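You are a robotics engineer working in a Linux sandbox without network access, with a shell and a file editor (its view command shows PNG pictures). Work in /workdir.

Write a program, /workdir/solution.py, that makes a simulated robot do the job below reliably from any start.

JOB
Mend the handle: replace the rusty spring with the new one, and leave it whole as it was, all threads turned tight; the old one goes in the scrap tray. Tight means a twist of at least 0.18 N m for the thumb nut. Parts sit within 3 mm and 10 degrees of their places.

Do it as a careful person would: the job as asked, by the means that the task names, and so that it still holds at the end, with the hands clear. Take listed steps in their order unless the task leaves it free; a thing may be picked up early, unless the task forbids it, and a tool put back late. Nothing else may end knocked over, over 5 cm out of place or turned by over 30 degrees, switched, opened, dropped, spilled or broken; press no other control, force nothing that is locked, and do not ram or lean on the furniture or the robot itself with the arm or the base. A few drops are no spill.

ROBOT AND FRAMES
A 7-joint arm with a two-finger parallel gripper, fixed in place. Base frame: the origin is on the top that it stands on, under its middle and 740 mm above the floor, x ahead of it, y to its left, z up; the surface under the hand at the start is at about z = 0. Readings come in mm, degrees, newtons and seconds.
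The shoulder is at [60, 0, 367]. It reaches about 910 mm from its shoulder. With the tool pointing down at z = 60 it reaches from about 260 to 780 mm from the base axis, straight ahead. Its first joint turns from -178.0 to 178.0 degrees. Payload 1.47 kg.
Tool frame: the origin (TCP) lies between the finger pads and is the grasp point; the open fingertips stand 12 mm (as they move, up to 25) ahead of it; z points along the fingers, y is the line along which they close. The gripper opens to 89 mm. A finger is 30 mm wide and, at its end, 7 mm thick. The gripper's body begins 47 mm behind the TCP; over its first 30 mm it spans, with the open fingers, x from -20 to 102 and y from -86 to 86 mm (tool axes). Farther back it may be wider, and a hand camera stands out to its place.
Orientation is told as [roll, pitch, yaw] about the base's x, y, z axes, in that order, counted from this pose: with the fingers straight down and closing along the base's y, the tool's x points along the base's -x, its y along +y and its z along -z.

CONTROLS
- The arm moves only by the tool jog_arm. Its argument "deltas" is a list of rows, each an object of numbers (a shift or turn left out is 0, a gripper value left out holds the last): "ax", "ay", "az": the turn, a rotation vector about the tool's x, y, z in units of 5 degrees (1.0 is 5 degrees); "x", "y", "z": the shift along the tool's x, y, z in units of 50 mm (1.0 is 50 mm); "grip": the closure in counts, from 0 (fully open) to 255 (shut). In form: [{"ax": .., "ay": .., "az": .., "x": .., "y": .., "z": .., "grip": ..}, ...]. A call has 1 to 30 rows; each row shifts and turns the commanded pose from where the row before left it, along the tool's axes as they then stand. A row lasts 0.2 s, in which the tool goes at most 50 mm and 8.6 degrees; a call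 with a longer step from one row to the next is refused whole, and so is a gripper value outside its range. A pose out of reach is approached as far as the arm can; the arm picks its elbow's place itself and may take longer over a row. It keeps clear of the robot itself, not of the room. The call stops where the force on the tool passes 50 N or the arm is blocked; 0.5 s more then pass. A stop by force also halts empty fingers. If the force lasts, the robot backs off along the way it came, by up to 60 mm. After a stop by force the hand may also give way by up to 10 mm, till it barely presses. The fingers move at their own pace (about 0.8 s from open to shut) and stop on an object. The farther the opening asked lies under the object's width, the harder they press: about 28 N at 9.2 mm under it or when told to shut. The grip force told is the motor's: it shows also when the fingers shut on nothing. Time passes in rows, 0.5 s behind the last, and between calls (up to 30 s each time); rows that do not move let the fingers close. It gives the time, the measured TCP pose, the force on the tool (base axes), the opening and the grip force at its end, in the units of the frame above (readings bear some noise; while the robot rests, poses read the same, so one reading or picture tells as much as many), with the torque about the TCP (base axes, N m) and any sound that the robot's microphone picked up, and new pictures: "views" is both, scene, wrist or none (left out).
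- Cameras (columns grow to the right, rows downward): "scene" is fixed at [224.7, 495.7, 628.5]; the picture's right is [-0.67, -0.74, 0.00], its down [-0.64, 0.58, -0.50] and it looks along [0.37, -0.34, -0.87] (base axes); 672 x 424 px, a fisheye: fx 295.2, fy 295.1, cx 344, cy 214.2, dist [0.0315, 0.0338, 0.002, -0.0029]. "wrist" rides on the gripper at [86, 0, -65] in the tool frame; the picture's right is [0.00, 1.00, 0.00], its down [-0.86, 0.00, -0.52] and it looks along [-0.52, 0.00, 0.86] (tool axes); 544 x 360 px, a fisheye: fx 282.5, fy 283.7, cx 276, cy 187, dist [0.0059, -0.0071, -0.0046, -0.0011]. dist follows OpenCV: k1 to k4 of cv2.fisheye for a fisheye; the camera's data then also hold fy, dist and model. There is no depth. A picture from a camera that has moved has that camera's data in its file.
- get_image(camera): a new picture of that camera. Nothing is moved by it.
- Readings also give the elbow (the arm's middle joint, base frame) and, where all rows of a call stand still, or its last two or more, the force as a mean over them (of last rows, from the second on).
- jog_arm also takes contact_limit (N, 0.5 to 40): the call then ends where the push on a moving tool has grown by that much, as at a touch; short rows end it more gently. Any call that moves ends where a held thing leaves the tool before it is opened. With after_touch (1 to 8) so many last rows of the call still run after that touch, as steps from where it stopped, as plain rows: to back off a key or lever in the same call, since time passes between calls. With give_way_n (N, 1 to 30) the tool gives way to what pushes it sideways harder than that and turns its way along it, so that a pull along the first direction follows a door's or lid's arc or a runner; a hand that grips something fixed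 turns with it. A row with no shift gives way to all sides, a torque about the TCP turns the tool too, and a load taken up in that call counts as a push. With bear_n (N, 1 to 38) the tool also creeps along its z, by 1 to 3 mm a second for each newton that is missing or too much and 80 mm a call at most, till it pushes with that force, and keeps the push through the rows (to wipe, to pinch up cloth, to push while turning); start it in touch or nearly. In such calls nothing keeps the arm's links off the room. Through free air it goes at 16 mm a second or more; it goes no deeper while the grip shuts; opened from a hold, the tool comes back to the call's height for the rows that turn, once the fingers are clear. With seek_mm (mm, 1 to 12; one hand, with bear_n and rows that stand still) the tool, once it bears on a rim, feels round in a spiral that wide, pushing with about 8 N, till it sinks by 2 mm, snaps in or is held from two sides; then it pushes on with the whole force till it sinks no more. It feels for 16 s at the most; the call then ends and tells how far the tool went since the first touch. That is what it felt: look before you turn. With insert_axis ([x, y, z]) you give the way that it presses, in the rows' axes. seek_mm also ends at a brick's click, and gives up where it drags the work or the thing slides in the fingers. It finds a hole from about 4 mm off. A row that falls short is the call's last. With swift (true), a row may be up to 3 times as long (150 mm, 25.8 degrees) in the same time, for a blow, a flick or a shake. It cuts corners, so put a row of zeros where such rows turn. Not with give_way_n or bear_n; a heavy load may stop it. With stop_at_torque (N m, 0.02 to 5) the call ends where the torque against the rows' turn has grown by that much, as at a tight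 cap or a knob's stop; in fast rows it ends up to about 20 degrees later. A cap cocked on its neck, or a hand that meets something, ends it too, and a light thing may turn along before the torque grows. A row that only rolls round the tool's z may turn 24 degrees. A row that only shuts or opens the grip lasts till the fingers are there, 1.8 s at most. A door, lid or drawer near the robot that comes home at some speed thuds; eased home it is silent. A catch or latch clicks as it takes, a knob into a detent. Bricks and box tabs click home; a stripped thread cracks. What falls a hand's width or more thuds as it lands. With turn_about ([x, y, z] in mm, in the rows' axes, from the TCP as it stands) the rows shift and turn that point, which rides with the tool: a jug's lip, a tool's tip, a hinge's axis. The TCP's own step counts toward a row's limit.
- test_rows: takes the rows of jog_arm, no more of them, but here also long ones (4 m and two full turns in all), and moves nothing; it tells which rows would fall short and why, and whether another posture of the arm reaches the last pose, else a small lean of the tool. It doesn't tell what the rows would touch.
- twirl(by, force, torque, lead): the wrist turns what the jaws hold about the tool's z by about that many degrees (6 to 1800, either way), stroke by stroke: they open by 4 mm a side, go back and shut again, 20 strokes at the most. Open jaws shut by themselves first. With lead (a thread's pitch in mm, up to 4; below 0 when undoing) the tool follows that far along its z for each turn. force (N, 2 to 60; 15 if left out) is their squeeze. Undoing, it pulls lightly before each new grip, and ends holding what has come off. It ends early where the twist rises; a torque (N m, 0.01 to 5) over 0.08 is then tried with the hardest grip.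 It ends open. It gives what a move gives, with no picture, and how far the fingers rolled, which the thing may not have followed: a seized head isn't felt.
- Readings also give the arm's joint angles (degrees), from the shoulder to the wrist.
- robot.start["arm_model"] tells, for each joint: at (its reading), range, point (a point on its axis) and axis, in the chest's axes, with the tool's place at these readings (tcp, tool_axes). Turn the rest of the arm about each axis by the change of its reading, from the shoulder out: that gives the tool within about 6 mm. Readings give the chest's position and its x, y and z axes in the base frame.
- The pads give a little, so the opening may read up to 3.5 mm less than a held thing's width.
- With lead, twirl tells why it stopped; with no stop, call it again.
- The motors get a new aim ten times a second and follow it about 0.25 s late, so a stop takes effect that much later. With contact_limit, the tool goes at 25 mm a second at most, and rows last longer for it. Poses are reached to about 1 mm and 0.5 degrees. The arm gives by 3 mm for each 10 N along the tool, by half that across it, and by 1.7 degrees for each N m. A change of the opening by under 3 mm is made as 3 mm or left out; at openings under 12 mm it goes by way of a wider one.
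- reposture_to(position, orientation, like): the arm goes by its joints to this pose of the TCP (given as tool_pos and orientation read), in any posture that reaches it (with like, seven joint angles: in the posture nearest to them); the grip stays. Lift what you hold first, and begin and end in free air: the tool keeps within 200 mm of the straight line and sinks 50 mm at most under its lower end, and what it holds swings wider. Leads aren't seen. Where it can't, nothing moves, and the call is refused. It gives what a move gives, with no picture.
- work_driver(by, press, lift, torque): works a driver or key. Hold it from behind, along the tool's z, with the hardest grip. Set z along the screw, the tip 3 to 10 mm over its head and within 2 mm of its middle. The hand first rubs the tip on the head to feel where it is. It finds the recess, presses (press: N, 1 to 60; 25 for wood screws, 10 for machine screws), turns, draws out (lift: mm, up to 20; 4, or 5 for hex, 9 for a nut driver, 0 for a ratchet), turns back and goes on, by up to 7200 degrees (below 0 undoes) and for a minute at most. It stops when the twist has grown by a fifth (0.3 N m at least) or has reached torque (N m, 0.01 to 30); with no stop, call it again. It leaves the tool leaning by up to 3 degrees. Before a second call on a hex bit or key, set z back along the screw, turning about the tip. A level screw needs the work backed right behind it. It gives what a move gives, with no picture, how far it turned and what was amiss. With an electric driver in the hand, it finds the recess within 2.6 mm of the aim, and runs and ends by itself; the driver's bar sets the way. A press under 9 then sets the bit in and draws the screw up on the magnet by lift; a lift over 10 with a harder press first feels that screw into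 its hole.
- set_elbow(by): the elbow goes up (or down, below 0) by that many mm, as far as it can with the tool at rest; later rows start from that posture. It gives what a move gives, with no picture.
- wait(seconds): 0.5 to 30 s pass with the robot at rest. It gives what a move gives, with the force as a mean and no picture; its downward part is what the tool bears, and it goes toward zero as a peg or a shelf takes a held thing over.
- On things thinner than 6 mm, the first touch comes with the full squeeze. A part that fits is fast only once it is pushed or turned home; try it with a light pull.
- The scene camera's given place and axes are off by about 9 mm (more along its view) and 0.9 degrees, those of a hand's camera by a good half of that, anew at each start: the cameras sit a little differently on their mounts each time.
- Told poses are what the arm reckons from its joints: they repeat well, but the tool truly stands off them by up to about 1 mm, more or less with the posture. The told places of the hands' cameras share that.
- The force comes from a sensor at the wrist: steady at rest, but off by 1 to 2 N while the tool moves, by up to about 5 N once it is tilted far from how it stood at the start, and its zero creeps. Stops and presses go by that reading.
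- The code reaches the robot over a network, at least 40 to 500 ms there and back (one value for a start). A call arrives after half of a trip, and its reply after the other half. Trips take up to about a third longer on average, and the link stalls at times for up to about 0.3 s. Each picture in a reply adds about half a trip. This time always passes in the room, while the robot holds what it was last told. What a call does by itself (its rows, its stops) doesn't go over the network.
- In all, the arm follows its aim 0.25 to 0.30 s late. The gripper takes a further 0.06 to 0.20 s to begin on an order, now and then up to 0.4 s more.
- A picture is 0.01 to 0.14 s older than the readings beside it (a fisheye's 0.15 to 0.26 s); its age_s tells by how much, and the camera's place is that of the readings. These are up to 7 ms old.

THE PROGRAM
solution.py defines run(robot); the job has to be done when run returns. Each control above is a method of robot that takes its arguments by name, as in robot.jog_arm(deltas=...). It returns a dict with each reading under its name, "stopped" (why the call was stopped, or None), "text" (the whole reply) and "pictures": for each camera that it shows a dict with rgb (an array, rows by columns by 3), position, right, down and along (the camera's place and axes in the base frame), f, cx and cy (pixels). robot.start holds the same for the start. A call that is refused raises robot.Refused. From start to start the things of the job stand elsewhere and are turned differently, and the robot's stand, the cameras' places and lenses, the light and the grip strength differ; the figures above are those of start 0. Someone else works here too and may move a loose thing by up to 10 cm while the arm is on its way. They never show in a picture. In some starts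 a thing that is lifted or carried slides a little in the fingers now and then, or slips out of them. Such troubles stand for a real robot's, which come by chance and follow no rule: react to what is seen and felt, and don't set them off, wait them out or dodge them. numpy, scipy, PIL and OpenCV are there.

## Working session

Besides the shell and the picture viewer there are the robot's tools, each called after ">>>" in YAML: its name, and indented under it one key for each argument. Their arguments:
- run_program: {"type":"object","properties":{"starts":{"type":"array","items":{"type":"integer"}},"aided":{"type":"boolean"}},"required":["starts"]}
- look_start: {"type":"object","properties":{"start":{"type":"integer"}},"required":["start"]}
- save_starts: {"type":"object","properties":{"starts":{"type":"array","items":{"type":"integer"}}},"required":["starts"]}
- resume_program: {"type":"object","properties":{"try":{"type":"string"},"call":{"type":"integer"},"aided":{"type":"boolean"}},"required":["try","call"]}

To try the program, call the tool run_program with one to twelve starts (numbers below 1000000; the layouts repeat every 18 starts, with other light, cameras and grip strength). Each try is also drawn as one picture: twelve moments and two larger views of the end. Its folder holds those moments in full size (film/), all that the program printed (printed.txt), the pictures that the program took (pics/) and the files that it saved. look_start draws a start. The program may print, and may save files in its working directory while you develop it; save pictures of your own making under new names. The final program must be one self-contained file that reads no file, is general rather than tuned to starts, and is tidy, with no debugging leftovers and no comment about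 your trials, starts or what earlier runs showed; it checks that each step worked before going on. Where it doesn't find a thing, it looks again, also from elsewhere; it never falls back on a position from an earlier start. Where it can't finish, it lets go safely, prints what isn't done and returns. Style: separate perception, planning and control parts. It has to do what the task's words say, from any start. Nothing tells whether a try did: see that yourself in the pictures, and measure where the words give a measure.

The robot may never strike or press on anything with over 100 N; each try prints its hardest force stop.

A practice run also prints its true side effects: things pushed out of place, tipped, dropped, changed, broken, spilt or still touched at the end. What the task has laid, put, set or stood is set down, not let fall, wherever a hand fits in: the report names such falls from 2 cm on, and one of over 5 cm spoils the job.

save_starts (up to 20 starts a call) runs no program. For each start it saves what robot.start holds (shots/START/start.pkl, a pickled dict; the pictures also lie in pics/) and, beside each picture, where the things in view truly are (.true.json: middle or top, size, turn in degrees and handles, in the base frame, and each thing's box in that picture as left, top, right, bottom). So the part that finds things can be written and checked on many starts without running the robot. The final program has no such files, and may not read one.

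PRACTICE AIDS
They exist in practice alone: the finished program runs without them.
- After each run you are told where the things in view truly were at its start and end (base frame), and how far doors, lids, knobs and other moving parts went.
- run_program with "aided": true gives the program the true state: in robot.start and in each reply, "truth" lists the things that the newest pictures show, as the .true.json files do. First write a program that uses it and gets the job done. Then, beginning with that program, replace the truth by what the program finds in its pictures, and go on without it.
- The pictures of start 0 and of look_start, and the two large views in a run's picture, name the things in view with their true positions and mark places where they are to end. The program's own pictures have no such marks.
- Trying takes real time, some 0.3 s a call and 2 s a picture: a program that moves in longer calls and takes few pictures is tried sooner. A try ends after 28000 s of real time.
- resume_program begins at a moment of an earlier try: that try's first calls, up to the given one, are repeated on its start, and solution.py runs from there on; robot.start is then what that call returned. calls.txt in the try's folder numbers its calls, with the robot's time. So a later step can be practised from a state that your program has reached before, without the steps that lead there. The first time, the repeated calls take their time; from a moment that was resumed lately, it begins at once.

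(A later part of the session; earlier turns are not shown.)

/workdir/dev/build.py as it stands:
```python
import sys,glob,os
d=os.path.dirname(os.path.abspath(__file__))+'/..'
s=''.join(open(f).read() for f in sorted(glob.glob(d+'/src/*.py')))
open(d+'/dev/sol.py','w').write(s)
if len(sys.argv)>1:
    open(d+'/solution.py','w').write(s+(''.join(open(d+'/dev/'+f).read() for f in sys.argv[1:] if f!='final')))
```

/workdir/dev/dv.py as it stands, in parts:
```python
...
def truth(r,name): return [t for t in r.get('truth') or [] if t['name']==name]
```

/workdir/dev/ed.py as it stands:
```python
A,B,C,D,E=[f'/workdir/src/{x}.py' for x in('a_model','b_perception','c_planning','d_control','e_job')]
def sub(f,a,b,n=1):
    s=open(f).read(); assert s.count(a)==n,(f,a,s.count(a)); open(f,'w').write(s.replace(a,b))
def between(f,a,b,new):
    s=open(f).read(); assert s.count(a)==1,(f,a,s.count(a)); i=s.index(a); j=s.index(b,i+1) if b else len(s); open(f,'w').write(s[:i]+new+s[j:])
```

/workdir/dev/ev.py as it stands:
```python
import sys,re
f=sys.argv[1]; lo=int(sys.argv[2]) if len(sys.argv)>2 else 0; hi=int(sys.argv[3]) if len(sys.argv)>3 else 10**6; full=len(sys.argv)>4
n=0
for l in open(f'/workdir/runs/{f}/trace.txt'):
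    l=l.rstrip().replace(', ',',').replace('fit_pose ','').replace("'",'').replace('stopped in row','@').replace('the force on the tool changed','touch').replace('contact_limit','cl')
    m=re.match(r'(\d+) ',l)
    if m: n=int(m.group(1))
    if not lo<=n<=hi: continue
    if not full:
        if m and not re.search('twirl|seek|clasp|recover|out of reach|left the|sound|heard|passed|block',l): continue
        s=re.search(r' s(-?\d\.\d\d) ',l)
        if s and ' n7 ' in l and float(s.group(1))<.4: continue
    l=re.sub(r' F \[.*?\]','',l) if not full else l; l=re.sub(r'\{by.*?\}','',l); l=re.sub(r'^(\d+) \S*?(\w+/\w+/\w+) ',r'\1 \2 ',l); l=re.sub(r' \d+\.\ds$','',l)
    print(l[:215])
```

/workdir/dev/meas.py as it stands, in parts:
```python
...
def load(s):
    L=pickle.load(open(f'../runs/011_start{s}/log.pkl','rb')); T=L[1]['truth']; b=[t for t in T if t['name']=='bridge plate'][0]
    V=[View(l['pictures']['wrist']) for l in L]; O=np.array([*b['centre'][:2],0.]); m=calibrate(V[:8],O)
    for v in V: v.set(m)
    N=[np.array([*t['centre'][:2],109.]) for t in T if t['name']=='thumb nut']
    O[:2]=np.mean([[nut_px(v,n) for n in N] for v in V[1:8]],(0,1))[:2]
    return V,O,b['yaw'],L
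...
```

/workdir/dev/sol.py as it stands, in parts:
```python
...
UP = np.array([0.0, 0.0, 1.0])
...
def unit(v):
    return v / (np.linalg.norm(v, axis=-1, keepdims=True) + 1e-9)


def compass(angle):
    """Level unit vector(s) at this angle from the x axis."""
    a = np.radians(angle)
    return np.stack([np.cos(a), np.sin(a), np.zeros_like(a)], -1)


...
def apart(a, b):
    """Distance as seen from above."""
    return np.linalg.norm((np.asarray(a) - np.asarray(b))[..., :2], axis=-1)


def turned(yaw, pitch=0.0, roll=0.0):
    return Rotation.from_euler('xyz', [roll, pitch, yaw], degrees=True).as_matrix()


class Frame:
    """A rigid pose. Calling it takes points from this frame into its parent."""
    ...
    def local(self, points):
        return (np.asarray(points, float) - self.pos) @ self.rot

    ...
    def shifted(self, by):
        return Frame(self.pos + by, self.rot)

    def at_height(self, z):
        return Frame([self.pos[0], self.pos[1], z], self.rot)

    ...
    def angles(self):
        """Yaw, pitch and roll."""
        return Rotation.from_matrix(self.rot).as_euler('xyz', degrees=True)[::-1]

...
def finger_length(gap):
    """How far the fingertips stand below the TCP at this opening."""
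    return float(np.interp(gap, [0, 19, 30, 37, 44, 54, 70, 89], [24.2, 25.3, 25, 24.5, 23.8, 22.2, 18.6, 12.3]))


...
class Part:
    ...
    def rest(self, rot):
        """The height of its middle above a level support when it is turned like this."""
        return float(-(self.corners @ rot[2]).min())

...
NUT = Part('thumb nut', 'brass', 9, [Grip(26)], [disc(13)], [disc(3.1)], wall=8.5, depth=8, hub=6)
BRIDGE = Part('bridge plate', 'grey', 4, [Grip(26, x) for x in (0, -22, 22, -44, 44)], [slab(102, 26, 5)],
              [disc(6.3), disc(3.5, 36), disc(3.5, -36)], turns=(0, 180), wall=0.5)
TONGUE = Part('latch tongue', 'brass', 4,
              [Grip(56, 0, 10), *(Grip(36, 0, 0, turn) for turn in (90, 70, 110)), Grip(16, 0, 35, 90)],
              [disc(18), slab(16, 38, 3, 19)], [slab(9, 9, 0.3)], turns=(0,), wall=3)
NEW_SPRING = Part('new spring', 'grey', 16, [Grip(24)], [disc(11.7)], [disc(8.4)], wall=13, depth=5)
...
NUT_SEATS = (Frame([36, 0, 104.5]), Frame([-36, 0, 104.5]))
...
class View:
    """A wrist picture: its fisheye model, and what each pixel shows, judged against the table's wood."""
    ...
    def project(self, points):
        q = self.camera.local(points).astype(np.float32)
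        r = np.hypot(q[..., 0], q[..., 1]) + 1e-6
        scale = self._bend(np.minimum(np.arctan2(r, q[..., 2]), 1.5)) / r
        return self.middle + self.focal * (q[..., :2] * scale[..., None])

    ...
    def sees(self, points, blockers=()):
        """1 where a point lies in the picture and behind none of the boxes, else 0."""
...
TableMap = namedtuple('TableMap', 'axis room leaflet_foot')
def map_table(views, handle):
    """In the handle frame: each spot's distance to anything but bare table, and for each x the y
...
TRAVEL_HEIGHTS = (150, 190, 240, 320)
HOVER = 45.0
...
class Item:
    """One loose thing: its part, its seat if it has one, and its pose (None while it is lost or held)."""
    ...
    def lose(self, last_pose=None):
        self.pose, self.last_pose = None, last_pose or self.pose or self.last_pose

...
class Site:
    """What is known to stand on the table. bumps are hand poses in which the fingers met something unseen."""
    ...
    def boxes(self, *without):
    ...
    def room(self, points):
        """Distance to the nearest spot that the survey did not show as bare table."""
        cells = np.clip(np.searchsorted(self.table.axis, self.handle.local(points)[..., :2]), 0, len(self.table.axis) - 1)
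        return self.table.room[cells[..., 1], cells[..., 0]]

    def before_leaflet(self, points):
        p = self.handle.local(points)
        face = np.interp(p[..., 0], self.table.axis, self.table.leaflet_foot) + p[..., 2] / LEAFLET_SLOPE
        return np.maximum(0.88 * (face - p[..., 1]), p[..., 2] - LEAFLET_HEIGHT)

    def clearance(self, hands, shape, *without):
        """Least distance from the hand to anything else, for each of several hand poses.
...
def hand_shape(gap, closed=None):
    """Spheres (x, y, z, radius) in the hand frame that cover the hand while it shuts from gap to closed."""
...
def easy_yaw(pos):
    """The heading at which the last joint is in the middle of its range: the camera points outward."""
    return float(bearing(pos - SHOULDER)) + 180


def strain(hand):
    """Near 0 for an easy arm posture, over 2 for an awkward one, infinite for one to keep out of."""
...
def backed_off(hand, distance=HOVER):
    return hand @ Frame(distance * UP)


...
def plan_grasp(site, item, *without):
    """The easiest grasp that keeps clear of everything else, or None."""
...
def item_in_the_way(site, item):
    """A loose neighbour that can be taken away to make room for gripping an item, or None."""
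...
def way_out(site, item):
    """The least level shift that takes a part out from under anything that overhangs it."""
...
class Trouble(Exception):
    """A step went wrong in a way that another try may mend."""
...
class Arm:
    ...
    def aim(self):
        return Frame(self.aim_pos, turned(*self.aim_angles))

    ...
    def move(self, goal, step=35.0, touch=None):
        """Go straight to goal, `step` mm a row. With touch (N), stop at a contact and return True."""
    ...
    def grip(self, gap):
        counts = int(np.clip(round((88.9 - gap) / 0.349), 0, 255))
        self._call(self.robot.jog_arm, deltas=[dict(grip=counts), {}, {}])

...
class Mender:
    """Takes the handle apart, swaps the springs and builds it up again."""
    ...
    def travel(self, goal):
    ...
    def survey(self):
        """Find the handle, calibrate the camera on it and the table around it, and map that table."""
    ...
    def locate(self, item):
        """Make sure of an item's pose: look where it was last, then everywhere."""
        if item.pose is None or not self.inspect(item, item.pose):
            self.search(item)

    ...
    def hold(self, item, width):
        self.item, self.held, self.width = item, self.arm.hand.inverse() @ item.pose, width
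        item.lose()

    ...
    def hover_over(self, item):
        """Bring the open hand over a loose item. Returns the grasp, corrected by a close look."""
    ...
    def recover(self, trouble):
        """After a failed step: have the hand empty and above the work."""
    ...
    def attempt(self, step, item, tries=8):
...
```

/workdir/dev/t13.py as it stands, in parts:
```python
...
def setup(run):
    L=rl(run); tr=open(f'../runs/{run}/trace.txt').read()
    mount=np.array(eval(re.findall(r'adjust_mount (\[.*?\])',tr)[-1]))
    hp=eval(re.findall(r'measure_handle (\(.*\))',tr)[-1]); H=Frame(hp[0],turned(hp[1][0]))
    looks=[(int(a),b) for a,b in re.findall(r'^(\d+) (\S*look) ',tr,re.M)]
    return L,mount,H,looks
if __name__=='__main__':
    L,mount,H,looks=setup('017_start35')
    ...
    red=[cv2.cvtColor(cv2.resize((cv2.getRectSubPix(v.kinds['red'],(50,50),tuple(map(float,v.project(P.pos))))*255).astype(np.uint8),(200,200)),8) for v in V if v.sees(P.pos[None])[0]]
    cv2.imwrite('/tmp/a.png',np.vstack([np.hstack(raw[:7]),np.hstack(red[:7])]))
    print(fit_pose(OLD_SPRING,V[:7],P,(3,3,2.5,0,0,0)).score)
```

```bash
cd /workdir; (cd dev; python3 slips.py 019 | cut -c1-170); n=$(grep -n "plan_grasp None" runs/019_start22/trace.txt | head -1 | cut -d: -f1); sed -n "$((n-1)),$((n+3))p" runs/019_start22/trace.txt | cut -c1-160;  grep -B1 -A2 "plan_grasp None" runs/019_start38/trace.txt | cut -c1-160 | head; grep -B3 -A5 "out of reach" runs/019_start38/trace.txt | cut -c1-330 | head -14
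```

```text
/019_start22 37 take_off w 39 hand [  4 -29 150] -> {}
/019_start22 109 take_off w 69 hand [  0   9 135] -> {}
/019_start22 128 take_off w 69 hand [  0  10 145] -> {(latch tongue, -179, 111, 2): [36, 56, 4]}
/019_start22 149 take_off w 69 hand [-179  110   30] -> {(latch tongue, -179, 111, 2): [36, 56, 4]}
/019_start22 245 fit_plate w 56 hand [-179  110   66] -> {(latch tongue, -177, 109, 2): [36, 56, 4]}
/019_start22 290 fit_plate w 68 hand [-177  109   52] -> {}
/019_start22 443 fit_nut w 38 hand [-36   0 151] -> {}
/019_start35 37 take_off w 39 hand [ -60 -120  151] -> {}
/019_start35 112 take_off w 38 hand [  0   0 127] -> {}
/019_start35 133 take_off w 38 hand [  0   0 146] -> {}
/019_start35 165 take_off w 56 hand [ 21 130 150] -> {}
/019_start35 249 fit_spring w 34 hand [-133 -133   41] -> {}
/019_start35 388 fit_nut w 37 hand [ 139 -109   45] -> {}
/019_start35 436 fit_nut w 38 hand [ -59 -120   75] -> {}
/019_start35 484 fit_nut w 37 hand [ 140 -107   48] -> {}
/019_start36 62 take_off w 39 hand [-90 -71 115] -> {}
/019_start36 132 scrap w 36 hand [  0   0 150] -> {(latch tongue, -139, -290, 2): [36, 56, 4]}
/019_start36 151 scrap w 36 hand [-207  -39   79] -> {}
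/019_start36 337 fit_nut w 39 hand [ -94 -140   73] -> {}
/019_start36 383 fit_nut w 39 hand [ -93 -142   72] -> {}
/019_start38 61 take_off w 39 hand [ 43 -82 150] -> {}
/019_start38 153 fit_spring w 36 hand [140  39 150] -> {}
/019_start38 197 fit_spring w 36 hand [138  40  73] -> {}
/019_start38 338 fit_nut w 37 hand [ -60 -120   72] -> {}
/019_start38 385 fit_nut w 39 hand [ -45 -160   51] -> {}
/019_start38 547 fit_nut w 38 hand [ 55 -88 150] -> {}
/019_start38 592 fit_nut w 37 hand [-36   0 149] -> {}
   # fit_pose thumb nut n3 ([399.5, 109.6, 11.2], [77.0, 2.1, 0.1]) d[0.0, 0.0, 0.1] s0.91 0.2s
   # plan_grasp None 1.2s
478 find_lost/search/grip/g t1375 [399.4, 109.8, 150.2] [0.0, 0.0, -12.3] F [-0.7, -0.2, 0.1] g 88.8 j [13, -1, 5, 152, 0, 29, -150]  
479 find_lost/search/inspect/travel/move/g t1381 [466.1, 65.8, 150.1] [0.0, 0.0, 134.4] F [-0.9, 0.0, 0.0] g 88.8 j [16, 8, -7, 141, 2, 31, 54]  
480 find_lost/search/inspect/look/g t1382 [466.0, 65.7, 150.0] [0.0, 0.0, 134.4] F [-0.7, 0.1, -0.2] g 88.8 j [16, 8, -7, 141, 2, 31, 54] {'views': 'wrist'} 
   # fit_pose thumb nut n3 ([208.4, 355.4, 11.6], [-178.9, 2.6, 0.0]) d[-0.0, 0.0, 0.1] s0.91 0.2s
   # plan_grasp None 1.2s
   # plan_grasp (([203.9, 347.6, 33.6], [-119.9, 0.0, 0.0]), 42) 1.7s
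   # plan_grasp None 1.5s
422 find_lost/search/grip/g t1331 [208.0, 355.4, 150.4] [0.0, -0.1, 37.4] F [-0.1, -0.6, 0.0] g 88.7 j [24, 5, 43, 146, -7, 30, -145]  
423 find_lost/search/inspect/travel/move/g t1337 [283.5, 353.7, 150.4] [-0.1, -0.1, -177.3] F [-0.1, -0.3, 0.3] g 88.7 j [39, 9, 18, 140, -5, 32, 59]  
485 fit_nut/fetch/pick_up/rise/move/g t1486 [206.2, 243.4, 58.0] [-26.5, 55.1, -68.5] F [-0.6, -0.5, -0.1] g 26.0 j [137, -61, -129, 147, -8, 36, -108]  
   # plan_set_down ([163.2, 472.4, 25.0], [-90.1, -28.0, -0.0]) 0.2s
486 fit_nut/fetch/park/set_down/travel/move/g t1488 [205.7, 243.5, 149.9] [-26.6, 55.1, -68.5] F [-0.1, -0.7, -0.5] g 26.0 j [122, -52, -109, 153, -2, 45, -103]  
487 fit_nut/fetch/park/set_down/travel/move/g t1492 [177.3, 415.8, 149.6] [-8.1, -2.1, -83.5] F [-0.4, -0.3, 0.3] g 26.0 j [175, -73, -93, 126, -69, 76, 21]  out of reach, approached as far as the arm can: row 12 (row 12: joint 1 at its end (1 is at the shoulder); short by 5.0 mm and 2.0 degrees)
488 recover/relax/move/g t1502 [177.0, 416.3, 380.2] [-8.2, -2.0, -83.4] F [0.1, -0.6, -0.3] g 26.0 j [175, -59, -69, 109, -45, 97, 16] {'contact_limit': 20} 
489 recover/relax/move/g t1504 [169.4, 385.1, 379.9] [-8.3, -2.0, -83.4] F [0.1, -0.6, -0.2] g 26.0 j [166, -57, -65, 116, -41, 94, 15] {'contact_limit': 20} 
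490 recover/relax t1508 [168.4, 385.0, 379.9] [-0.1, 0.1, -105.6] F [-0.1, -0.3, -0.5] g 26.0 j [72, -15, 2, 124, 1, 71, -1] {'position': [168.60385747879835, 384.9742876358431, 380.0], 'orientation': [0, 0, -105.75411920947971], 'like': [74.24588079052029, 0, 0, 110, 0, 70, 0]} 
   # plan_set_down ([163.2, 472.4, 25.0], [-90.1, -28.0, -0.0]) 0.3s
491 recover/park/set_down/travel/move/g t1512 [164.6, 493.1, 65.1] [0.3, -28.0, -90.5] F [0.0, -0.3, 0.3] g 26.0 j [77, 50, 4, 86, -8, 71, -5]  
```

```bash
cd /workdir/dev; cat > t16.py <<'EOF'
from t13 import *
import sys
def mksite(run):
    f=f'/tmp/site_{run}.pkl'
    if not os.path.exists(f):
        L,mount,H,looks=setup(run); V=[View(L[i][2],mount) for i,n in looks if n=='survey/look' or n=='survey/look/g'or n.startswith('survey/look')][:7]
        T=truth(L[0][2],'handle scrap top')[0]
        pickle.dump((H.pos,H.rot,tuple(map_table(V,H))),open(f,'wb'))
    p,r,t=pickle.load(open(f,'rb')); H=Frame(p,r); site=Site(H,TableMap(*t))
    site.tray.pose=H@Frame([-205,-35,12],turned(3)); return site
def sample(site,part,lie,rng):
    H=site.handle
    while True:
        u,v=rng.uniform(-140,140),rng.uniform(-125,95); rot=turned(rng.uniform(0,360),lie)
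        base=8 if abs(u)<104 and abs(v)<41 else 0
        pose=H@Frame([u,v,base+part.rest(rot)],rot); c=pose(part.corners); c=np.vstack([c,pose(part.rim)])
        if any((np.abs(b.frame.local(c))<b.half-.3).all(1).any() for b in site.boxes(site.new_spring)) or site.before_leaflet(c).min()<0: continue
        if abs(u)<75 and abs(v)<24: continue
        return pose
if __name__=='__main__':
    rng=np.random.default_rng(0); N=int(sys.argv[2])
    for run in sys.argv[1].split(','):
        site=mksite(run); print(run,site.handle.pos,round(site.handle.yaw),'leaflet',site.table.leaflet_foot[[80,100,120]])
        for part,lie in ((NUT,0),(NUT,180),(NUT,90),(NEW_SPRING,90),(TONGUE,0),(BRIDGE,0)):
            it=Item(part,site.handle@NUT_SEATS[0]); bad=[]
            for k in range(N):
                it.pose=sample(site,part,lie,rng)
                if plan_grasp(site,it) is None and not ('plan_drag' in globals() and plan_drag(site,it)): bad.append(np.round(site.handle.local(it.pose.pos)[:2]).astype(int).tolist())
            print('  ',part.name,lie,len(bad),'/',N,str(bad[:12]).replace(' ',''))
EOF
(python3 t16.py 017_start22 50 > /tmp/o1 &  python3 t16.py 017_start21 50 > /tmp/o2; wait); cat /tmp/o1 /tmp/o2
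```

```text
Traceback (most recent call last):
  File "/workdir/dev/t16.py", line 23, in <module>
    site=mksite(run); print(run,site.handle.pos,round(site.handle.yaw),'leaflet',site.table.leaflet_foot[[80,100,120]])
  File "/workdir/dev/t16.py", line 7, in mksite
    T=truth(L[0][2],'handle scrap top')[0]
      ~~~~~~~~~~~~~~~~~~~~~~~~~~~~~~~~~^^^
IndexError: list index out of range
Traceback (most recent call last):
  File "/workdir/dev/t16.py", line 23, in <module>
    site=mksite(run); print(run,site.handle.pos,round(site.handle.yaw),'leaflet',site.table.leaflet_foot[[80,100,120]])
  File "/workdir/dev/t16.py", line 7, in mksite
    T=truth(L[0][2],'handle scrap top')[0]
      ~~~~~~~~~~~~~~~~~~~~~~~~~~~~~~~~~^^^
IndexError: list index out of range
```

```bash
cd /workdir/dev; sed -i "/handle scrap top/d" t16.py; (python3 t16.py 017_start22 50 > /tmp/o1 &  python3 t16.py 017_start21 50 > /tmp/o2; wait); cat /tmp/o1 /tmp/o2
```

```text
017_start22 [440.7  40.5   0. ] -135 leaflet [180. 176. 172.]
   thumb nut 0 6 / 50 [[30,35],[32,-41],[22,-59],[-24,37],[17,-68],[22,-82]]
   thumb nut 180 6 / 50 [[49,-55],[-39,-33],[22,-83],[8,-75],[35,-34],[-7,-68]]
   thumb nut 90 15 / 50 [[-28,-60],[26,-50],[-20,60],[-137,-19],[26,34],[-61,36],[-116,3],[-34,31],[-100,40],[-20,-95],[-8,56],[-33,-71]]
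   new spring 90 10 / 50 [[-32,-87],[26,-79],[34,-82],[-136,-43],[18,-83],[-140,14],[36,-70],[-133,20],[-34,32],[-116,-26]]
   latch tongue 0 7 / 50 [[-1,-29],[-126,-66],[29,-93],[41,40],[89,-71],[129,-89],[19,-59]]
   bridge plate 0 4 / 50 [[-16,-36],[9,25],[-49,-64],[-14,-66]]
017_start21 [ 490.3 -283.1    0. ] 180 leaflet [108. 104. 104.]
   thumb nut 0 9 / 50 [[30,35],[32,-41],[22,-59],[-17,85],[-24,37],[17,-68],[-24,55],[-3,90],[22,-82]]
   thumb nut 180 17 / 50 [[-5,54],[43,76],[-22,68],[-39,-33],[68,62],[57,56],[9,54],[-4,73],[-30,93],[22,-83],[-9,56],[8,-75]]
   thumb nut 90 18 / 50 [[-28,-60],[26,-50],[-20,60],[-137,-19],[26,34],[-61,36],[-116,3],[-8,72],[-34,31],[-100,40],[-20,-95],[-40,76]]
   new spring 90 14 / 50 [[-32,-87],[-23,92],[26,-79],[-117,20],[-17,94],[34,-82],[-136,-43],[18,-83],[-140,14],[-133,20],[-34,32],[-37,60]]
   latch tongue 0 10 / 50 [[92,63],[-1,-29],[-126,-66],[-119,77],[29,-93],[41,40],[89,-71],[-50,60],[19,-59],[65,81]]
   bridge plate 0 10 / 50 [[-16,-36],[9,25],[-21,24],[-49,-64],[-14,-66],[-20,-34],[127,-79],[-1,55],[-8,-67],[44,-74]]
```

```bash
cd /workdir/dev; cat > e3.py <<'EOF'
from ed import *
between(C,'def item_in_the_way(','def way_out(','''def shifts_into_open(site, item):
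    """Level shifts along which an item can slide, those that end farthest from anything first."""
    body = item.pose(np.vstack([item.part.corners, item.part.rim]))
    boxes = [b for b in site.boxes(item) if b.frame.pos[2] + b.half[2] > body[:, 2].min() + 3]
    rated = []
    for distance, angle in itertools.product((25, 60), range(0, 360, 30)):
        shift = distance * compass(site.handle.yaw + angle)
        path = body + np.linspace(0.2, 1, 5)[:, None, None] * shift
        beyond = np.array([np.abs(b.frame.local(path)) - b.half for b in boxes])
        leaflet = site.before_leaflet(path[-1]).min()
        if beyond.max(-1).min() > -2 and leaflet > 0:
            spare = min(beyond[:, -1, :, :2].max(-1).min(), leaflet / 2, 45)
            rated.append((spare + min(site.room(item.pose.pos + shift), 40) / 5, shift))
    return [shift for _, shift in sorted(rated, key=lambda r: -r[0])]


def plan_drag(site, item):
    """A hand pose with a corner of the shut fingers on an item, and the shift to draw it by; or None."""
    corners, shape = item.pose(item.part.corners), hand_shape(0)
    top = corners[corners[:, 2] > corners[:, 2].max() - 1.5]
    spots = top[::-(-len(top) // 8)]
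    spots += 4 * unit((item.pose.pos - spots) * [1, 1, 0])
    options = []
    for spot, yaw, lean in itertools.product(spots, range(0, 360, 30), (-40, -22, -6, 6, 22, 40)):
        rot = turned(site.handle.yaw + yaw, lean)
        hand = Frame(spot - rot @ [15 * np.sign(lean), 0, -finger_length(0)], rot)
        options.append((strain(hand) + abs(lean) / 40, hand))
    options = [(cost, hand) for cost, hand in options if cost < 7]
    for shift in shifts_into_open(site, item)[:6] if options else ():
        sweeps = [backed_off(hand, d).shifted(t * shift) for _, hand in options
                  for d, t in ((0, 0), (20, 0), (HOVER, 0), (0, 0.5), (0, 1), (HOVER, 1))]
        gaps = site.clearance(sweeps, shape, item).reshape(len(options), -1).min(1)
        costs = [cost + max(0, 9 - gap) / 2 if gap > 2 else np.inf for (cost, _), gap in zip(options, gaps)]
        if min(costs) < np.inf:
            return options[np.argmin(costs)][1], shift
    return None


''')
between(E,'    def find_grasp(','    def hover_over(','''    def drag(self, item, hand, shift):
        """Draw an item along under the shut fingertips."""
        arm = self.arm
        arm.grip(0)
        self.travel(backed_off(hand))
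        if not arm.move(hand.shifted(5 * UP), step=5, touch=6) and arm.move(hand.shifted(-5 * UP), step=2, touch=3):
            arm.move(arm.aim.shifted(-1.5 * UP), step=2)
            arm.move(arm.aim.shifted(shift), step=4, touch=15)
            item.pose = item.pose.shifted(shift)
        arm.move(backed_off(arm.aim.shifted(3 * UP)), step=8)
        arm.move(arm.aim.at_height(max(TRAVEL_HEIGHTS[0], arm.aim.pos[2])))
        arm.grip(70)

    def find_grasp(self, item):
        """Plan a grasp, first drawing the item into the open if there is no room for one."""
        for _ in range(4):
            grasp = plan_grasp(self.site, item)
            if grasp:
                return grasp
            drag = plan_drag(self.site, item)
            if drag is None:
                break
            self.drag(item, *drag)
            self.locate(item)
        item.lose()
        raise Trouble(f'there is no room to grip the {item.part.name}')

''')
EOF
python3 e3.py; cd ..; python3 dev/build.py; cd dev; (time python3 t16.py 017_start22 50 > /tmp/o1 &  python3 t16.py 017_start21 50 > /tmp/o2; wait); cat /tmp/o1 /tmp/o2
cat > dragtest.py <<'EOF'


def run(robot):
    m=Mender(robot); m.survey(); s=m.site
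    for it in (*s.nuts,s.bridge,s.tongue): m.attempt(m.take_off,it)
    for it in (s.nuts[0],s.bridge,s.tongue,s.new_spring,s.nuts[1]):
        for k in range(2):
            m.locate(it); p=it.pose; d=plan_drag(s,it)
            if d is None: print('none'); continue
            hand,shift=d
            if k:
                spot=hand([15*np.sign(hand.angles[1]),0,-finger_length(0)]); rot=turned(easy_yaw(spot),35); hand=Frame(spot-rot@[15,0,-finger_length(0)],rot)
            m.drag(it,hand,shift); m.locate(it)
            print(it.part.name,np.round(hand.angles),np.round(shift),np.round(it.pose.pos-p.pos),round(it.pose.tilt))
EOF
cd ..; python3 dev/build.py dragtest.py rec.py
```

```text
017_start22 [440.7  40.5   0. ] -135 leaflet [180. 176. 172.]
   thumb nut 0 0 / 50 []
   thumb nut 180 2 / 50 [[8,-75],[-7,-68]]
   thumb nut 90 2 / 50 [[26,34],[-34,31]]
   new spring 90 1 / 50 [[-34,32]]
   latch tongue 0 1 / 50 [[-1,-29]]
   bridge plate 0 0 / 50 []
017_start21 [ 490.3 -283.1    0. ] 180 leaflet [108. 104. 104.]
   thumb nut 0 0 / 50 []
   thumb nut 180 6 / 50 [[-5,54],[9,54],[-9,56],[8,-75],[-7,-68],[2,54]]
   thumb nut 90 2 / 50 [[26,34],[-34,31]]
   new spring 90 1 / 50 [[-34,32]]
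   latch tongue 0 1 / 50 [[-1,-29]]
   bridge plate 0 2 / 50 [[9,25],[-1,55]]
real	1m39.073s
user	1m37.370s
sys	0m0.679s
```

>>> run_program:
  starts: [36,26]
  aided: true

```text
start 36: the program ran to its end; ended at 673 s after 165 calls; force stops 0; side effects: none; picture: runs/020_start36/film.png
truly, at the start (base frame, mm): spring seat middle [441.0, 40.0, 65.0], turned -135.0 degrees; new spring middle [494.0, 161.0, 8.0], turned -41.0 degrees; latch tongue middle [448.0, 33.0, 87.0], turned -135.0 degrees; bridge plate middle [441.0, 40.0, 92.0], turned -135.0 degrees; thumb nut middle [466.0, 66.0, 102.0], turned -135.0 degrees; thumb nut middle [415.0, 15.0, 102.0], turned -135.0 degrees; rusty spring middle [441.0, 40.0, 77.0], turned -135.0 degrees; handle scrap top [561.0, 210.0, 4.0], turned -132.0 degrees; scrap tray middle [561.0, 210.0, 12.0], turned -132.0 degrees; handle leaflet middle [563.0, -108.0, 133.0], turned -134.0 degrees
truly, at the end (base frame, mm): spring seat middle [441.0, 40.0, 65.0], turned -135.0 degrees; new spring middle [494.0, 161.0, 8.0], turned -41.0 degrees; latch tongue middle [490.0, 358.0, 2.0], turned -135.0 degrees; bridge plate middle [296.0, 234.0, 2.0], turned -135.0 degrees; thumb nut middle [441.0, 266.0, 8.0], turned -135.0 degrees; thumb nut middle [403.0, 175.0, 8.0], turned -136.0 degrees; rusty spring middle [441.0, 40.0, 77.0], turned -135.0 degrees; handle scrap top [561.0, 210.0, 4.0], turned -132.0 degrees; scrap tray middle [561.0, 210.0, 12.0], turned -132.0 degrees
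thumb nut [-165.   -6.    0.] [-18.  18.   0.] [-16.  17.   0.] 0
thumb nut [-148.   35.    0.] [  6. -24.   0.] [  6. -24.   0.] 0
bridge plate [-135.   -6.    0.] [-18. -18.   0.] [-17. -18.   0.] 0
    self.arm.move(waypoint, 25 if self.item else 35)
    ~~~~~~~~~~~~~^^^^^^^^^^^^^^^^^^^^^^^^^^^^^^^^^^^
  File "solution.py", line 1085, in move
    raise Cramped('the arm did not reach its pose')
<run_path>.Cramped: the arm did not reach its pose

start 26: the program ran to its end; ended at 738 s after 131 calls; force stops 0; side effects: none; picture: runs/020_start26/film.png
truly, at the start (base frame, mm): spring seat middle [283.0, 290.0, 65.0], turned -90.0 degrees; new spring middle [354.0, 213.0, 8.0], turned 23.0 degrees; latch tongue middle [293.0, 290.0, 87.0], turned -90.0 degrees; bridge plate middle [283.0, 290.0, 92.0], turned -90.0 degrees; thumb nut middle [283.0, 326.0, 102.0], turned -90.0 degrees; thumb nut middle [283.0, 254.0, 102.0], turned -90.0 degrees; handle scrap top [248.0, 495.0, 4.0], turned -87.0 degrees; scrap tray middle [248.0, 495.0, 12.0], turned -87.0 degrees
truly, at the end (base frame, mm): spring seat middle [283.0, 290.0, 65.0], turned -90.0 degrees; new spring middle [354.0, 213.0, 8.0], turned 23.0 degrees; latch tongue middle [93.0, 311.0, 2.0], turned -90.0 degrees; bridge plate middle [63.0, 451.0, 2.0], turned -90.0 degrees; thumb nut middle [404.0, 330.0, 8.0], turned 35.0 degrees; thumb nut middle [165.0, 390.0, 8.0], turned -91.0 degrees; rusty spring middle [283.0, 290.0, 77.0], turned -90.0 degrees; handle scrap top [248.0, 495.0, 4.0], turned -87.0 degrees; scrap tray middle [248.0, 495.0, 12.0], turned -87.0 degrees; handle leaflet middle [566.0, 305.0, 133.0], turned -92.0 degrees
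thumb nut [-90.  -6.   0.] [-22.  13.   0.] [-1.  2.  6.] 0
    self.arm.move(waypoint, 25 if self.item else 35)
    ~~~~~~~~~~~~~^^^^^^^^^^^^^^^^^^^^^^^^^^^^^^^^^^^
  File "solution.py", line 1085, in move
    raise Cramped('the arm did not reach its pose')
<run_path>.Cramped: the arm did not reach its pose
```

```bash
cd /workdir; grep -v '^ ' runs/020_start36/trace.txt | grep drag | cut -c1-330 | tail -12; echo; grep 'drag\|n3' runs/020_start26/trace.txt | cut -c1-330 | tail -16
```

```text
142 drag/travel/move t629 [321.8, 247.5, 73.8] [0.0, -6.1, -135.4] F [0.0, -0.3, -0.2] g 0.0 j [-3, 61, 65, 119, 113, -59, -123]  
143 drag/move t631 [318.5, 244.1, 34.4] [0.1, -6.0, -135.3] F [-0.3, -0.4, -0.1] g 0.0 j [0, 64, 60, 120, 108, -55, -120] {'contact_limit': 6} 
144 drag/move t633 [318.1, 244.5, 30.1] [0.1, -6.0, -134.8] F [0.0, -0.1, 0.0] g 0.0 j [0, 64, 59, 120, 108, -55, -120] {'contact_limit': 3} stopped in row 5: the force on the tool changed by as much as was asked; the commanded pose now lies on the row's line, as far along as the tool got
145 drag/move t634 [318.3, 244.6, 30.0] [0.1, -5.9, -134.8] F [-0.2, -0.6, 2.5] g 0.0 j [0, 64, 59, 120, 107, -55, -120]  
146 drag/move t636 [302.3, 227.1, 29.7] [0.1, -5.6, -134.8] F [1.7, 1.2, 4.1] g 0.0 j [-1, 61, 59, 126, 106, -52, -116] {'contact_limit': 15} 
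147 drag/move t638 [304.0, 228.8, 75.9] [0.1, -6.0, -134.8] F [-0.2, -0.1, -0.4] g 0.0 j [-5, 58, 66, 126, 112, -56, -120]  
148 drag/move t639 [304.5, 229.2, 149.8] [0.1, -5.9, -134.8] F [0.1, -0.3, -0.5] g 0.0 j [-12, 53, 76, 125, 122, -63, -126]  
149 drag/grip t641 [304.6, 229.3, 149.4] [0.1, -6.0, -134.8] F [0.1, -0.4, -0.4] g 70.3 j [-11, 53, 76, 125, 122, -63, -126]  
162 drag/grip t666 [295.8, 234.8, 149.6] [0.0, 0.1, -80.3] F [0.1, -0.2, -0.2] g 0.0 j [-16, 59, 85, 134, 110, -65, -168]  
163 drag/travel/move t668 [295.9, 234.6, 320.4] [-0.1, 0.2, -80.3] F [0.3, -0.3, -0.4] g 0.0 j [-21, 58, 109, 121, 126, -88, -175]  
164 drag/travel/move t671 [300.3, 254.7, 319.4] [0.3, 34.9, -132.8] F [0.2, -0.2, -0.1] g 0.0 j [-57, 44, 135, 150, 112, -52, -107]  
165 drag/travel/move t672 [299.9, 254.7, 221.8] [0.3, 34.9, -133.2] F [0.3, -0.5, 0.2] g 0.0 j [-60, 29, 129, 166, 82, -34, -73]  out of reach, approached as far as the arm can: row 4 (row 4: the arm would meet the robot's body; short by 27.0 mm and 0.0 degrees)

106 drag/move t682 [134.6, 392.8, 39.3] [0.0, -6.0, -90.4] F [0.3, -0.1, 0.3] g 0.0 j [-64, -34, 149, 134, 38, 28, -37] {'contact_limit': 15} 
107 drag/move t684 [133.9, 397.2, 87.2] [-0.1, -6.0, -90.3] F [-0.4, 0.1, 0.6] g 0.0 j [-59, -26, 142, 136, 29, 33, -31]  
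108 drag/move t685 [133.9, 396.4, 150.2] [-0.1, -5.8, -90.3] F [-0.2, -0.5, 0.5] g 0.0 j [-50, -15, 130, 137, 16, 40, -22]  
109 drag/grip t687 [133.8, 396.6, 149.8] [-0.1, -6.0, -90.3] F [0.0, -0.2, 0.3] g 69.8 j [-50, -15, 130, 137, 16, 41, -22]  
   # fit_pose thumb nut n3 ([163.6, 392.5, 16.7], [80.3, -3.2, 8.0]) d[4.2, -2.1, -3.8] s0.58 0.4s
   # fit_pose thumb nut n3 ([165.2, 389.9, 10.9], [-32.9, -1.6, -3.3]) d[0.0, 0.0, 0.0] s0.88 0.2s
122 drag/grip t718 [163.7, 392.8, 149.3] [0.0, 0.2, -49.9] F [0.1, 0.0, 0.3] g 0.0 j [-58, -10, 135, 142, 14, 32, -65]  
123 drag/travel/move t721 [150.1, 365.0, 79.9] [-0.1, 35.1, -104.1] F [-0.2, 0.4, 0.0] g 0.0 j [-51, -23, 136, 150, 163, 22, -146]  
124 drag/move t724 [155.9, 389.1, 48.3] [-0.2, 35.0, -104.0] F [0.0, -0.1, -0.1] g 0.0 j [-62, -30, 146, 144, 164, 25, -146] {'contact_limit': 6} 
125 drag/move t726 [155.1, 389.9, 43.2] [-0.2, 35.0, -104.0] F [-0.4, -0.1, 0.4] g 0.0 j [-64, -31, 148, 143, 165, 26, -147] {'contact_limit': 3} stopped in row 5: the force on the tool changed by as much as was asked; the commanded pose now lies on the row's line, as far along as the tool got
126 drag/move t727 [155.2, 389.8, 43.1] [-0.3, 35.1, -104.0] F [-1.0, 0.6, 2.4] g 0.0 j [-64, -31, 148, 143, 165, 26, -147]  
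127 drag/move t729 [134.7, 402.4, 41.6] [0.1, 34.8, -103.8] F [0.8, 0.4, -0.2] g 0.0 j [-64, -32, 151, 141, 170, 23, -151] {'contact_limit': 15} 
128 drag/move t731 [128.1, 376.7, 81.1] [0.1, 34.8, -103.7] F [0.0, 0.0, 0.2] g 0.0 j [-52, -22, 140, 148, 169, 19, -150]  
129 drag/move t733 [127.4, 377.0, 149.7] [0.1, 34.7, -103.8] F [0.1, 0.2, -0.4] g 0.0 j [-29, -9, 115, 148, 168, 6, -156]  
130 drag/grip t735 [128.0, 377.7, 149.2] [0.2, 34.8, -103.7] F [-0.2, 0.1, 0.0] g 69.5 j [-29, -9, 115, 148, 168, 6, -156]  
    m.drag(it,hand,shift); m.locate(it)
```

```bash
cd /workdir/dev; cat > e4.py <<'EOF'
from ed import *
between(C,'def plan_drag(','def way_out(','''def drag_holds(item):
    """(cost, spot, hand pose) for each way to set a corner of the shut fingers on top of an item."""
    corners = item.pose(item.part.corners)
    top = corners[corners[:, 2] > corners[:, 2].max() - 1.5]
    middle, edge = top.mean(0), top[::-(-len(top) // 8)]
    spots = [middle, *(edge + 5 * unit(middle - edge))]
    leans = [(6, 0), (22, 0), (40, 0), (6, 18), (6, -18), (6, 35), (6, -35)]
    for spot, yaw, (pitch, roll), side in itertools.product(spots, range(0, 360, 30), leans, (1, -1)):
        rot = turned(yaw, side * pitch, roll)
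        hand = Frame(spot - rot @ [15 * side, -7 * np.sign(roll), -finger_length(0)], rot)
        yield strain(hand) + hand.tilt / 40 + 2 * apart(spot, middle) / item.part.radius, spot, hand


def plan_drag(site, item):
    """A hand pose that bears on an item and the shift that draws it into the open, or None."""
    def gaps(holds, shifts):
        sweeps = [backed_off(hand, d).shifted(s) for _, _, hand in holds for s in shifts for d in (0, 20, HOVER)]
        return site.clearance(sweeps, hand_shape(0), item).reshape(len(holds), -1).min(1) if holds else []

    holds = sorted((hold for hold in drag_holds(item) if hold[0] < 8), key=lambda hold: hold[0])
    holds = [hold for hold, gap in zip(holds, gaps(holds, [np.zeros(3)])) if gap > 2][:80]
    for shift in shifts_into_open(site, item)[:10]:
        options = [(cost + max(0, 9 - gap) / 2 + unit(shift) @ (spot - item.pose.pos) / item.part.radius, hand)
                   for (cost, spot, hand), gap in zip(holds, gaps(holds, [0 * shift, shift / 2, shift])) if gap > 2]
        if options:
            return min(options, key=lambda option: option[0])[1], shift
    return None


''')
EOF
python3 e4.py; cd ..; python3 dev/build.py; cd dev; (time python3 t16.py 017_start22 50 > /tmp/o1 &  python3 t16.py 017_start21 50 > /tmp/o2; wait); cat /tmp/o1 /tmp/o2
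cat > dragtest.py <<'EOF'


def run(robot):
    m=Mender(robot); m.survey(); s=m.site
    r=robot.r.test_rows(deltas=[dict(x=.5)]*3); print({k:v for k,v in r.items()})
    r=robot.r.test_rows(deltas=[dict(x=.9)]*20); print({k:v for k,v in r.items()})
    for it in (*s.nuts,s.bridge,s.tongue): m.attempt(m.take_off,it)
    for it in (s.nuts[0],s.bridge,s.tongue,s.new_spring,s.nuts[1]):
        for k in range(2):
            m.locate(it); p=it.pose; d=plan_drag(s,it)
            if d is None: print('none'); continue
            hand,shift=d
            if k:
                hs=[h for c,spot,h in drag_holds(it) if 30<h.tilt and strain(h)<1.5 and (spot-p.pos)@unit(shift)<-3 and s.clearance([h,h.shifted(shift)],hand_shape(0),it).min()>5]
                hand=hs[len(hs)//2]
            try: m.drag(it,hand,shift); m.locate(it)
            except Trouble as t: print(t); m.recover(t); m.locate(it)
            print(it.part.name,np.round(hand.angles),np.round(shift),np.round(it.pose.pos-p.pos),round(it.pose.tilt))
EOF
cd ..; python3 dev/build.py dragtest.py rec.py
```

```text
017_start22 [440.7  40.5   0. ] -135 leaflet [180. 176. 172.]
   thumb nut 0 0 / 50 []
   thumb nut 180 2 / 50 [[8,-75],[-7,-68]]
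   thumb nut 90 2 / 50 [[26,34],[-34,31]]
   new spring 90 0 / 50 []
   latch tongue 0 0 / 50 []
   bridge plate 0 0 / 50 []
017_start21 [ 490.3 -283.1    0. ] 180 leaflet [108. 104. 104.]
   thumb nut 0 0 / 50 []
   thumb nut 180 6 / 50 [[-5,54],[9,54],[-9,56],[8,-75],[-7,-68],[2,54]]
   thumb nut 90 1 / 50 [[26,34]]
   new spring 90 0 / 50 []
   latch tongue 0 0 / 50 []
   bridge plate 0 0 / 50 []
real	1m40.446s
user	1m38.367s
sys	0m0.858s
```

>>> run_program:
  starts: [36,26]
  aided: true

```text
start 36: the program ran to its end; ended at 1039 s after 340 calls; force stops 0; side effects: none; picture: runs/021_start36/film.png
truly, at the start (base frame, mm): spring seat middle [441.0, 40.0, 65.0], turned -135.0 degrees; new spring middle [494.0, 161.0, 8.0], turned -41.0 degrees; latch tongue middle [448.0, 33.0, 87.0], turned -135.0 degrees; bridge plate middle [441.0, 40.0, 92.0], turned -135.0 degrees; thumb nut middle [466.0, 66.0, 102.0], turned -135.0 degrees; thumb nut middle [415.0, 15.0, 102.0], turned -135.0 degrees; rusty spring middle [441.0, 40.0, 77.0], turned -135.0 degrees; handle scrap top [561.0, 210.0, 4.0], turned -132.0 degrees; scrap tray middle [561.0, 210.0, 12.0], turned -132.0 degrees; handle leaflet middle [563.0, -108.0, 133.0], turned -134.0 degrees
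truly, at the end (base frame, mm): spring seat middle [441.0, 40.0, 65.0], turned -135.0 degrees; new spring middle [473.0, 174.0, 11.0], turned -118.0 degrees; latch tongue middle [508.0, 330.0, 2.0], turned -136.0 degrees; bridge plate middle [281.0, 220.0, 2.0], turned -135.0 degrees; thumb nut middle [442.0, 266.0, 8.0], turned -135.0 degrees; thumb nut middle [406.0, 170.0, 8.0], turned -135.0 degrees; rusty spring middle [441.0, 40.0, 77.0], turned -135.0 degrees; handle scrap top [561.0, 210.0, 4.0], turned -132.0 degrees; handle leaflet middle [563.0, -108.0, 133.0], turned -134.0 degrees; blue lock lever middle [140.0, -270.0, 23.0], turned -135.0 degrees; green lock lever middle [98.0, -228.0, 23.0], turned -135.0 degrees; red lock lever middle [183.0, -313.0, 23.0], turned -135.0 degrees; scrap tray middle [561.0, 210.0, 12.0], turned -132.0 degrees; black lock lever middle [70.0, -342.0, 23.0], turned -135.0 degrees; white lock lever middle [29.0, -300.0, 23.0], turned -135.0 degrees; purple lock lever middle [113.0, -385.0, 23.0], turned -135.0 degrees
uld fall short: row 19, 20 (row 19: the arm is stretched; short by 19.0 mm and 0.0 degrees; no clear posture reaches the last pose from here; it does with the tool turned by [-28.0, -11.0, 0.0] degrees about the base axes)', 'would fall short': 'row 19, 20 (row 19: the arm is stretched; short by 19.0 mm and 0.0 degrees; no clear posture reaches the last pose from here; it does with the tool turned by [-28.0, -11.0, 0.0] degrees about the base axes)', 'truth': [{'name': 'spring seat', 'centre': [441.0, 40.0, 65.0], 'size': [30.0, 30.0, 8.0], 'yaw': -135.0, 'tilt': 0, 'foot_top_z': [61.0, 69.0]}, {'name': 'new spring', 'centre': [494.0, 161.0, 8.0], 'size': [24.0, 24.0, 16.0], 'yaw': -41.0, 'tilt': 0, 'foot_top_z':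 [0.0, 16.0]}, {'name': 'latch tongue', 'centre': [448.0, 33.0, 87.0], 'size': [36.0, 56.0, 4.0], 'yaw': -135.0, 'tilt': 0, 'foot_top_z': [85.0, 89.0]}, {'name': 'bridge plate', 'centre': [441.0, 40.0, 92.0], 'size': [102.0, 26.0, 4.0], 'yaw': -135.0, 'tilt': 0, 'foot_top_z': [90.0, 94.0]}, {'name': 'thumb nut', 'centre': [466.0, 66.0, 102.0], 'size': [27.0, 27.0, 15.0], 'yaw': -135.0, 'tilt': 0, 'foot_top_z': [94.0, 109.0]}, {'name': 'thumb nut', 'centre': [415.0, 15.0, 102.0], 'size': [27.0, 27.0, 15.0], 'yaw': -135.0, 'tilt': 0, 'foot_top_z': [94.0, 109.0]}, {'name': 'handle scrap', 'top': [561.0, 210.0, 4.0], 'size': [104.0, 84.0], 'yaw': -132.0}, {'name': 'handle leaflet', 'centre': [563.0, -108.0, 133.0], 'size': [420.0, 193.0, 265.0], 'yaw': -134.0, 'tilt': 0, 'foot_top_z': [0.0, 265.0]}, {'name': 'scrap tray', 'centre': [561.0, 210.0, 12.0], 'size': [110.0, 90.0, 24.0], 'yaw': -132.0, 'tilt': 0, 'foot_top_z': [0.0, 24.0]}, {'name': 'blue lock lever', 'centre': [140.0, -270.0, 23.0], 'size': [64.0, 29.0, 2.0], 'yaw': -135.0, 'tilt': 0, 'foot_top_z': [22.0, 24.0]}], 'pictures': {}}
thumb nut [-150.   -6.    0.] [-18.  18.   0.] [-13.  15.   0.] 0
thumb nut [-30.   6. -35.] [  6. -24.   0.] [  7. -26.   0.] 0
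bridge plate [-150.   -6.    0.] [-18. -18.   0.] [-16. -16.   0.] 0
bridge plate [  0.   6. -35.] [-18. -18.   0.] [-17. -16.   0.] 0
latch tongue [-150.   -6.    0.] [ -7. -24.   0.] [ -6. -23.   0.] 0
latch tongue [150.  40.   0.] [24. -7.  0.] [23. -6.  0.] 0
the new spring was not found
~~~~~~~^^^^
  File "solution.py", line 1265, in locate
    self.search(item)
    ~~~~~~~~~~~^^^^^^
  File "solution.py", line 1260, in search
    raise NotFound(f'the {item.part.name} was not found')
<run_path>.NotFound: the new spring was not found

start 26: the program ran to its end; ended at 1042 s after 305 calls; force stops 0; side effects: none; picture: runs/021_start26/film.png
truly, at the start (base frame, mm): spring seat middle [283.0, 290.0, 65.0], turned -90.0 degrees; new spring middle [354.0, 213.0, 8.0], turned 23.0 degrees; latch tongue middle [293.0, 290.0, 87.0], turned -90.0 degrees; bridge plate middle [283.0, 290.0, 92.0], turned -90.0 degrees; thumb nut middle [283.0, 326.0, 102.0], turned -90.0 degrees; thumb nut middle [283.0, 254.0, 102.0], turned -90.0 degrees; handle scrap top [248.0, 495.0, 4.0], turned -87.0 degrees; scrap tray middle [248.0, 495.0, 12.0], turned -87.0 degrees
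truly, at the end (base frame, mm): spring seat middle [283.0, 290.0, 65.0], turned -90.0 degrees; new spring middle [378.0, 243.0, 8.0], turned 32.0 degrees; latch tongue middle [364.0, 580.0, 2.0], turned -90.0 degrees; bridge plate middle [63.0, 405.0, 2.0], turned -90.0 degrees; thumb nut middle [377.0, 436.0, 8.0], turned -90.0 degrees; thumb nut middle [166.0, 360.0, 8.0], turned -95.0 degrees; rusty spring middle [283.0, 290.0, 77.0], turned -90.0 degrees; handle scrap top [248.0, 495.0, 4.0], turned -87.0 degrees; scrap tray middle [248.0, 495.0, 12.0], turned -87.0 degrees; handle leaflet middle [566.0, 305.0, 133.0], turned -92.0 degrees
: [22.0, 24.0]}], 'pictures': {}}
{'stopped': None, 'text': 'would fall short: row 19, 20 (row 19: the arm is stretched; short by 21.0 mm and 0.0 degrees; no clear posture reaches the last pose from here)', 'would fall short': 'row 19, 20 (row 19: the arm is stretched; short by 21.0 mm and 0.0 degrees; no clear posture reaches the last pose from here)', 'truth': [{'name': 'spring seat', 'centre': [283.0, 290.0, 65.0], 'size': [30.0, 30.0, 8.0], 'yaw': -90.0, 'tilt': 0, 'foot_top_z': [61.0, 69.0]}, {'name': 'new spring', 'centre': [354.0, 213.0, 8.0], 'size': [24.0, 24.0, 16.0], 'yaw': 23.0, 'tilt': 0, 'foot_top_z': [0.0, 16.0]}, {'name': 'latch tongue', 'centre': [293.0, 290.0, 87.0], 'size': [36.0, 56.0, 4.0], 'yaw': -90.0, 'tilt': 0, 'foot_top_z': [85.0, 89.0]}, {'name': 'bridge plate', 'centre': [283.0, 290.0, 92.0], 'size': [102.0, 26.0, 4.0], 'yaw': -90.0, 'tilt': 0, 'foot_top_z': [90.0, 94.0]}, {'name': 'thumb nut', 'centre': [283.0, 326.0, 102.0], 'size': [27.0, 27.0, 15.0], 'yaw': -90.0, 'tilt': 0, 'foot_top_z': [94.0, 109.0]}, {'name': 'thumb nut', 'centre': [283.0, 254.0, 102.0], 'size': [27.0, 27.0, 15.0], 'yaw': -90.0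, 'tilt': 0, 'foot_top_z': [94.0, 109.0]}, {'name': 'handle scrap', 'top': [248.0, 495.0, 4.0], 'size': [104.0, 84.0], 'yaw': -87.0}, {'name': 'scrap tray', 'centre': [248.0, 495.0, 12.0], 'size': [110.0, 90.0, 24.0], 'yaw': -87.0, 'tilt': 0, 'foot_top_z': [0.0, 24.0]}, {'name': 'handle leaflet', 'centre': [566.0, 305.0, 133.0], 'size': [420.0, 193.0, 265.0], 'yaw': -92.0, 'tilt': 0, 'foot_top_z': [0.0, 265.0]}, {'name': 'blue lock lever', 'centre': [290.0, -142.0, 23.0], 'size': [64.0, 29.0, 2.0], 'yaw': -90.0, 'tilt': 0, 'foot_top_z': [22.0, 24.0]}, {'name': 'green lock lever', 'centre': [230.0, -142.0, 23.0], 'size': [64.0, 28.0, 2.0], 'yaw': -90.0, 'tilt': 0, 'foot_top_z': [22.0, 24.0]}], 'pictures': {}}
thumb nut [-90.  -6.   0.] [ -0. -25.   0.] [ 3. -8.  0.] 0
thumb nut [  0. -40.   0.] [ -0. -25.   0.] [  0. -23.  -1.] 0
bridge plate [-90.  -6.   0.] [ -0. -25.   0.] [ -0. -24.   0.] 0
bridge plate [-30.  -6. -35.] [ -0. -25.   0.] [  0. -22.  -0.] 0
latch tongue [-120.   -6.    0.] [-30.  52.   0.] [-29.  50.   0.] 0
latch tongue [-120.    6.  -35.] [ 0. 60.  0.] [ 0. 60.  0.] 0
new spring [-150.   -6.    0.] [30. 52.  0.] [25. 50.  0.] 0
new spring [-30.  -6. -35.] [ -0. -25.   0.] [ -1. -21.   0.] 0
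thumb nut [-150.   -6.    0.] [-30.  52.   0.] [-30.  50.   0.] 0
thumb nut [ -0.  -6. -35.] [ 0. 60.  0.] [ 3. 57.  0.] 0
```

```bash
cd /workdir/dev; python3 ev.py 021_start36 255 | grep "new spring" | cut -c1-120 | head -12; cat > t17.py <<'EOF'
from t13 import *
L,mount,H,looks=setup('021_start36')
ids=[i for i,n in looks if i>255]
P=None
for i in ids:
    t=truth(L[i][2],'new spring')
    if t: print(i,t[0]) if P is None or np.linalg.norm(P-t[0]['centre'])>1 else 0; P=np.array(t[0]['centre'])
ims=[]
for i in ids:
    t=truth(L[i][2],'new spring')
    if not t or np.linalg.norm(P-t[0]['centre'])>1: continue
    v=View(L[i][2],mount); c=v.project(P)
    if not v.sees(P[None])[0]: continue
    a=cv2.resize(cv2.getRectSubPix(L[i][2]['pictures']['wrist']['rgb'][:,:,::-1].copy(),(56,56),tuple(map(float,c))),(180,180),interpolation=cv2.INTER_CUBIC); cv2.putText(a,str(i),(2,14),0,.45,(0,255,0),1)
    b=cv2.cvtColor(cv2.resize((cv2.getRectSubPix(v.kinds['grey'],(56,56),tuple(map(float,c)))*255).astype(np.uint8),(180,180)),8)
    ims.append(np.vstack([a,b]))
cv2.imwrite('/tmp/a.png',np.hstack(ims[:8]))
EOF
python3 t17.py
```

```text
   # new spring n3 ([435.0,34.4,82.4],[66.4,88.3,-86.8]) d[-0.2,-0.2,0.2] s0.32
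<run_path>.NotFound: the new spring was not found
<run_path>.NotFound: the new spring was not found
257 {'name': 'new spring', 'centre': [473.0, 174.0, 11.0], 'size': [24.0, 24.0, 16.0], 'yaw': -118.0, 'tilt': 90, 'foot_top_z': [-5.0, 27.0]}
```

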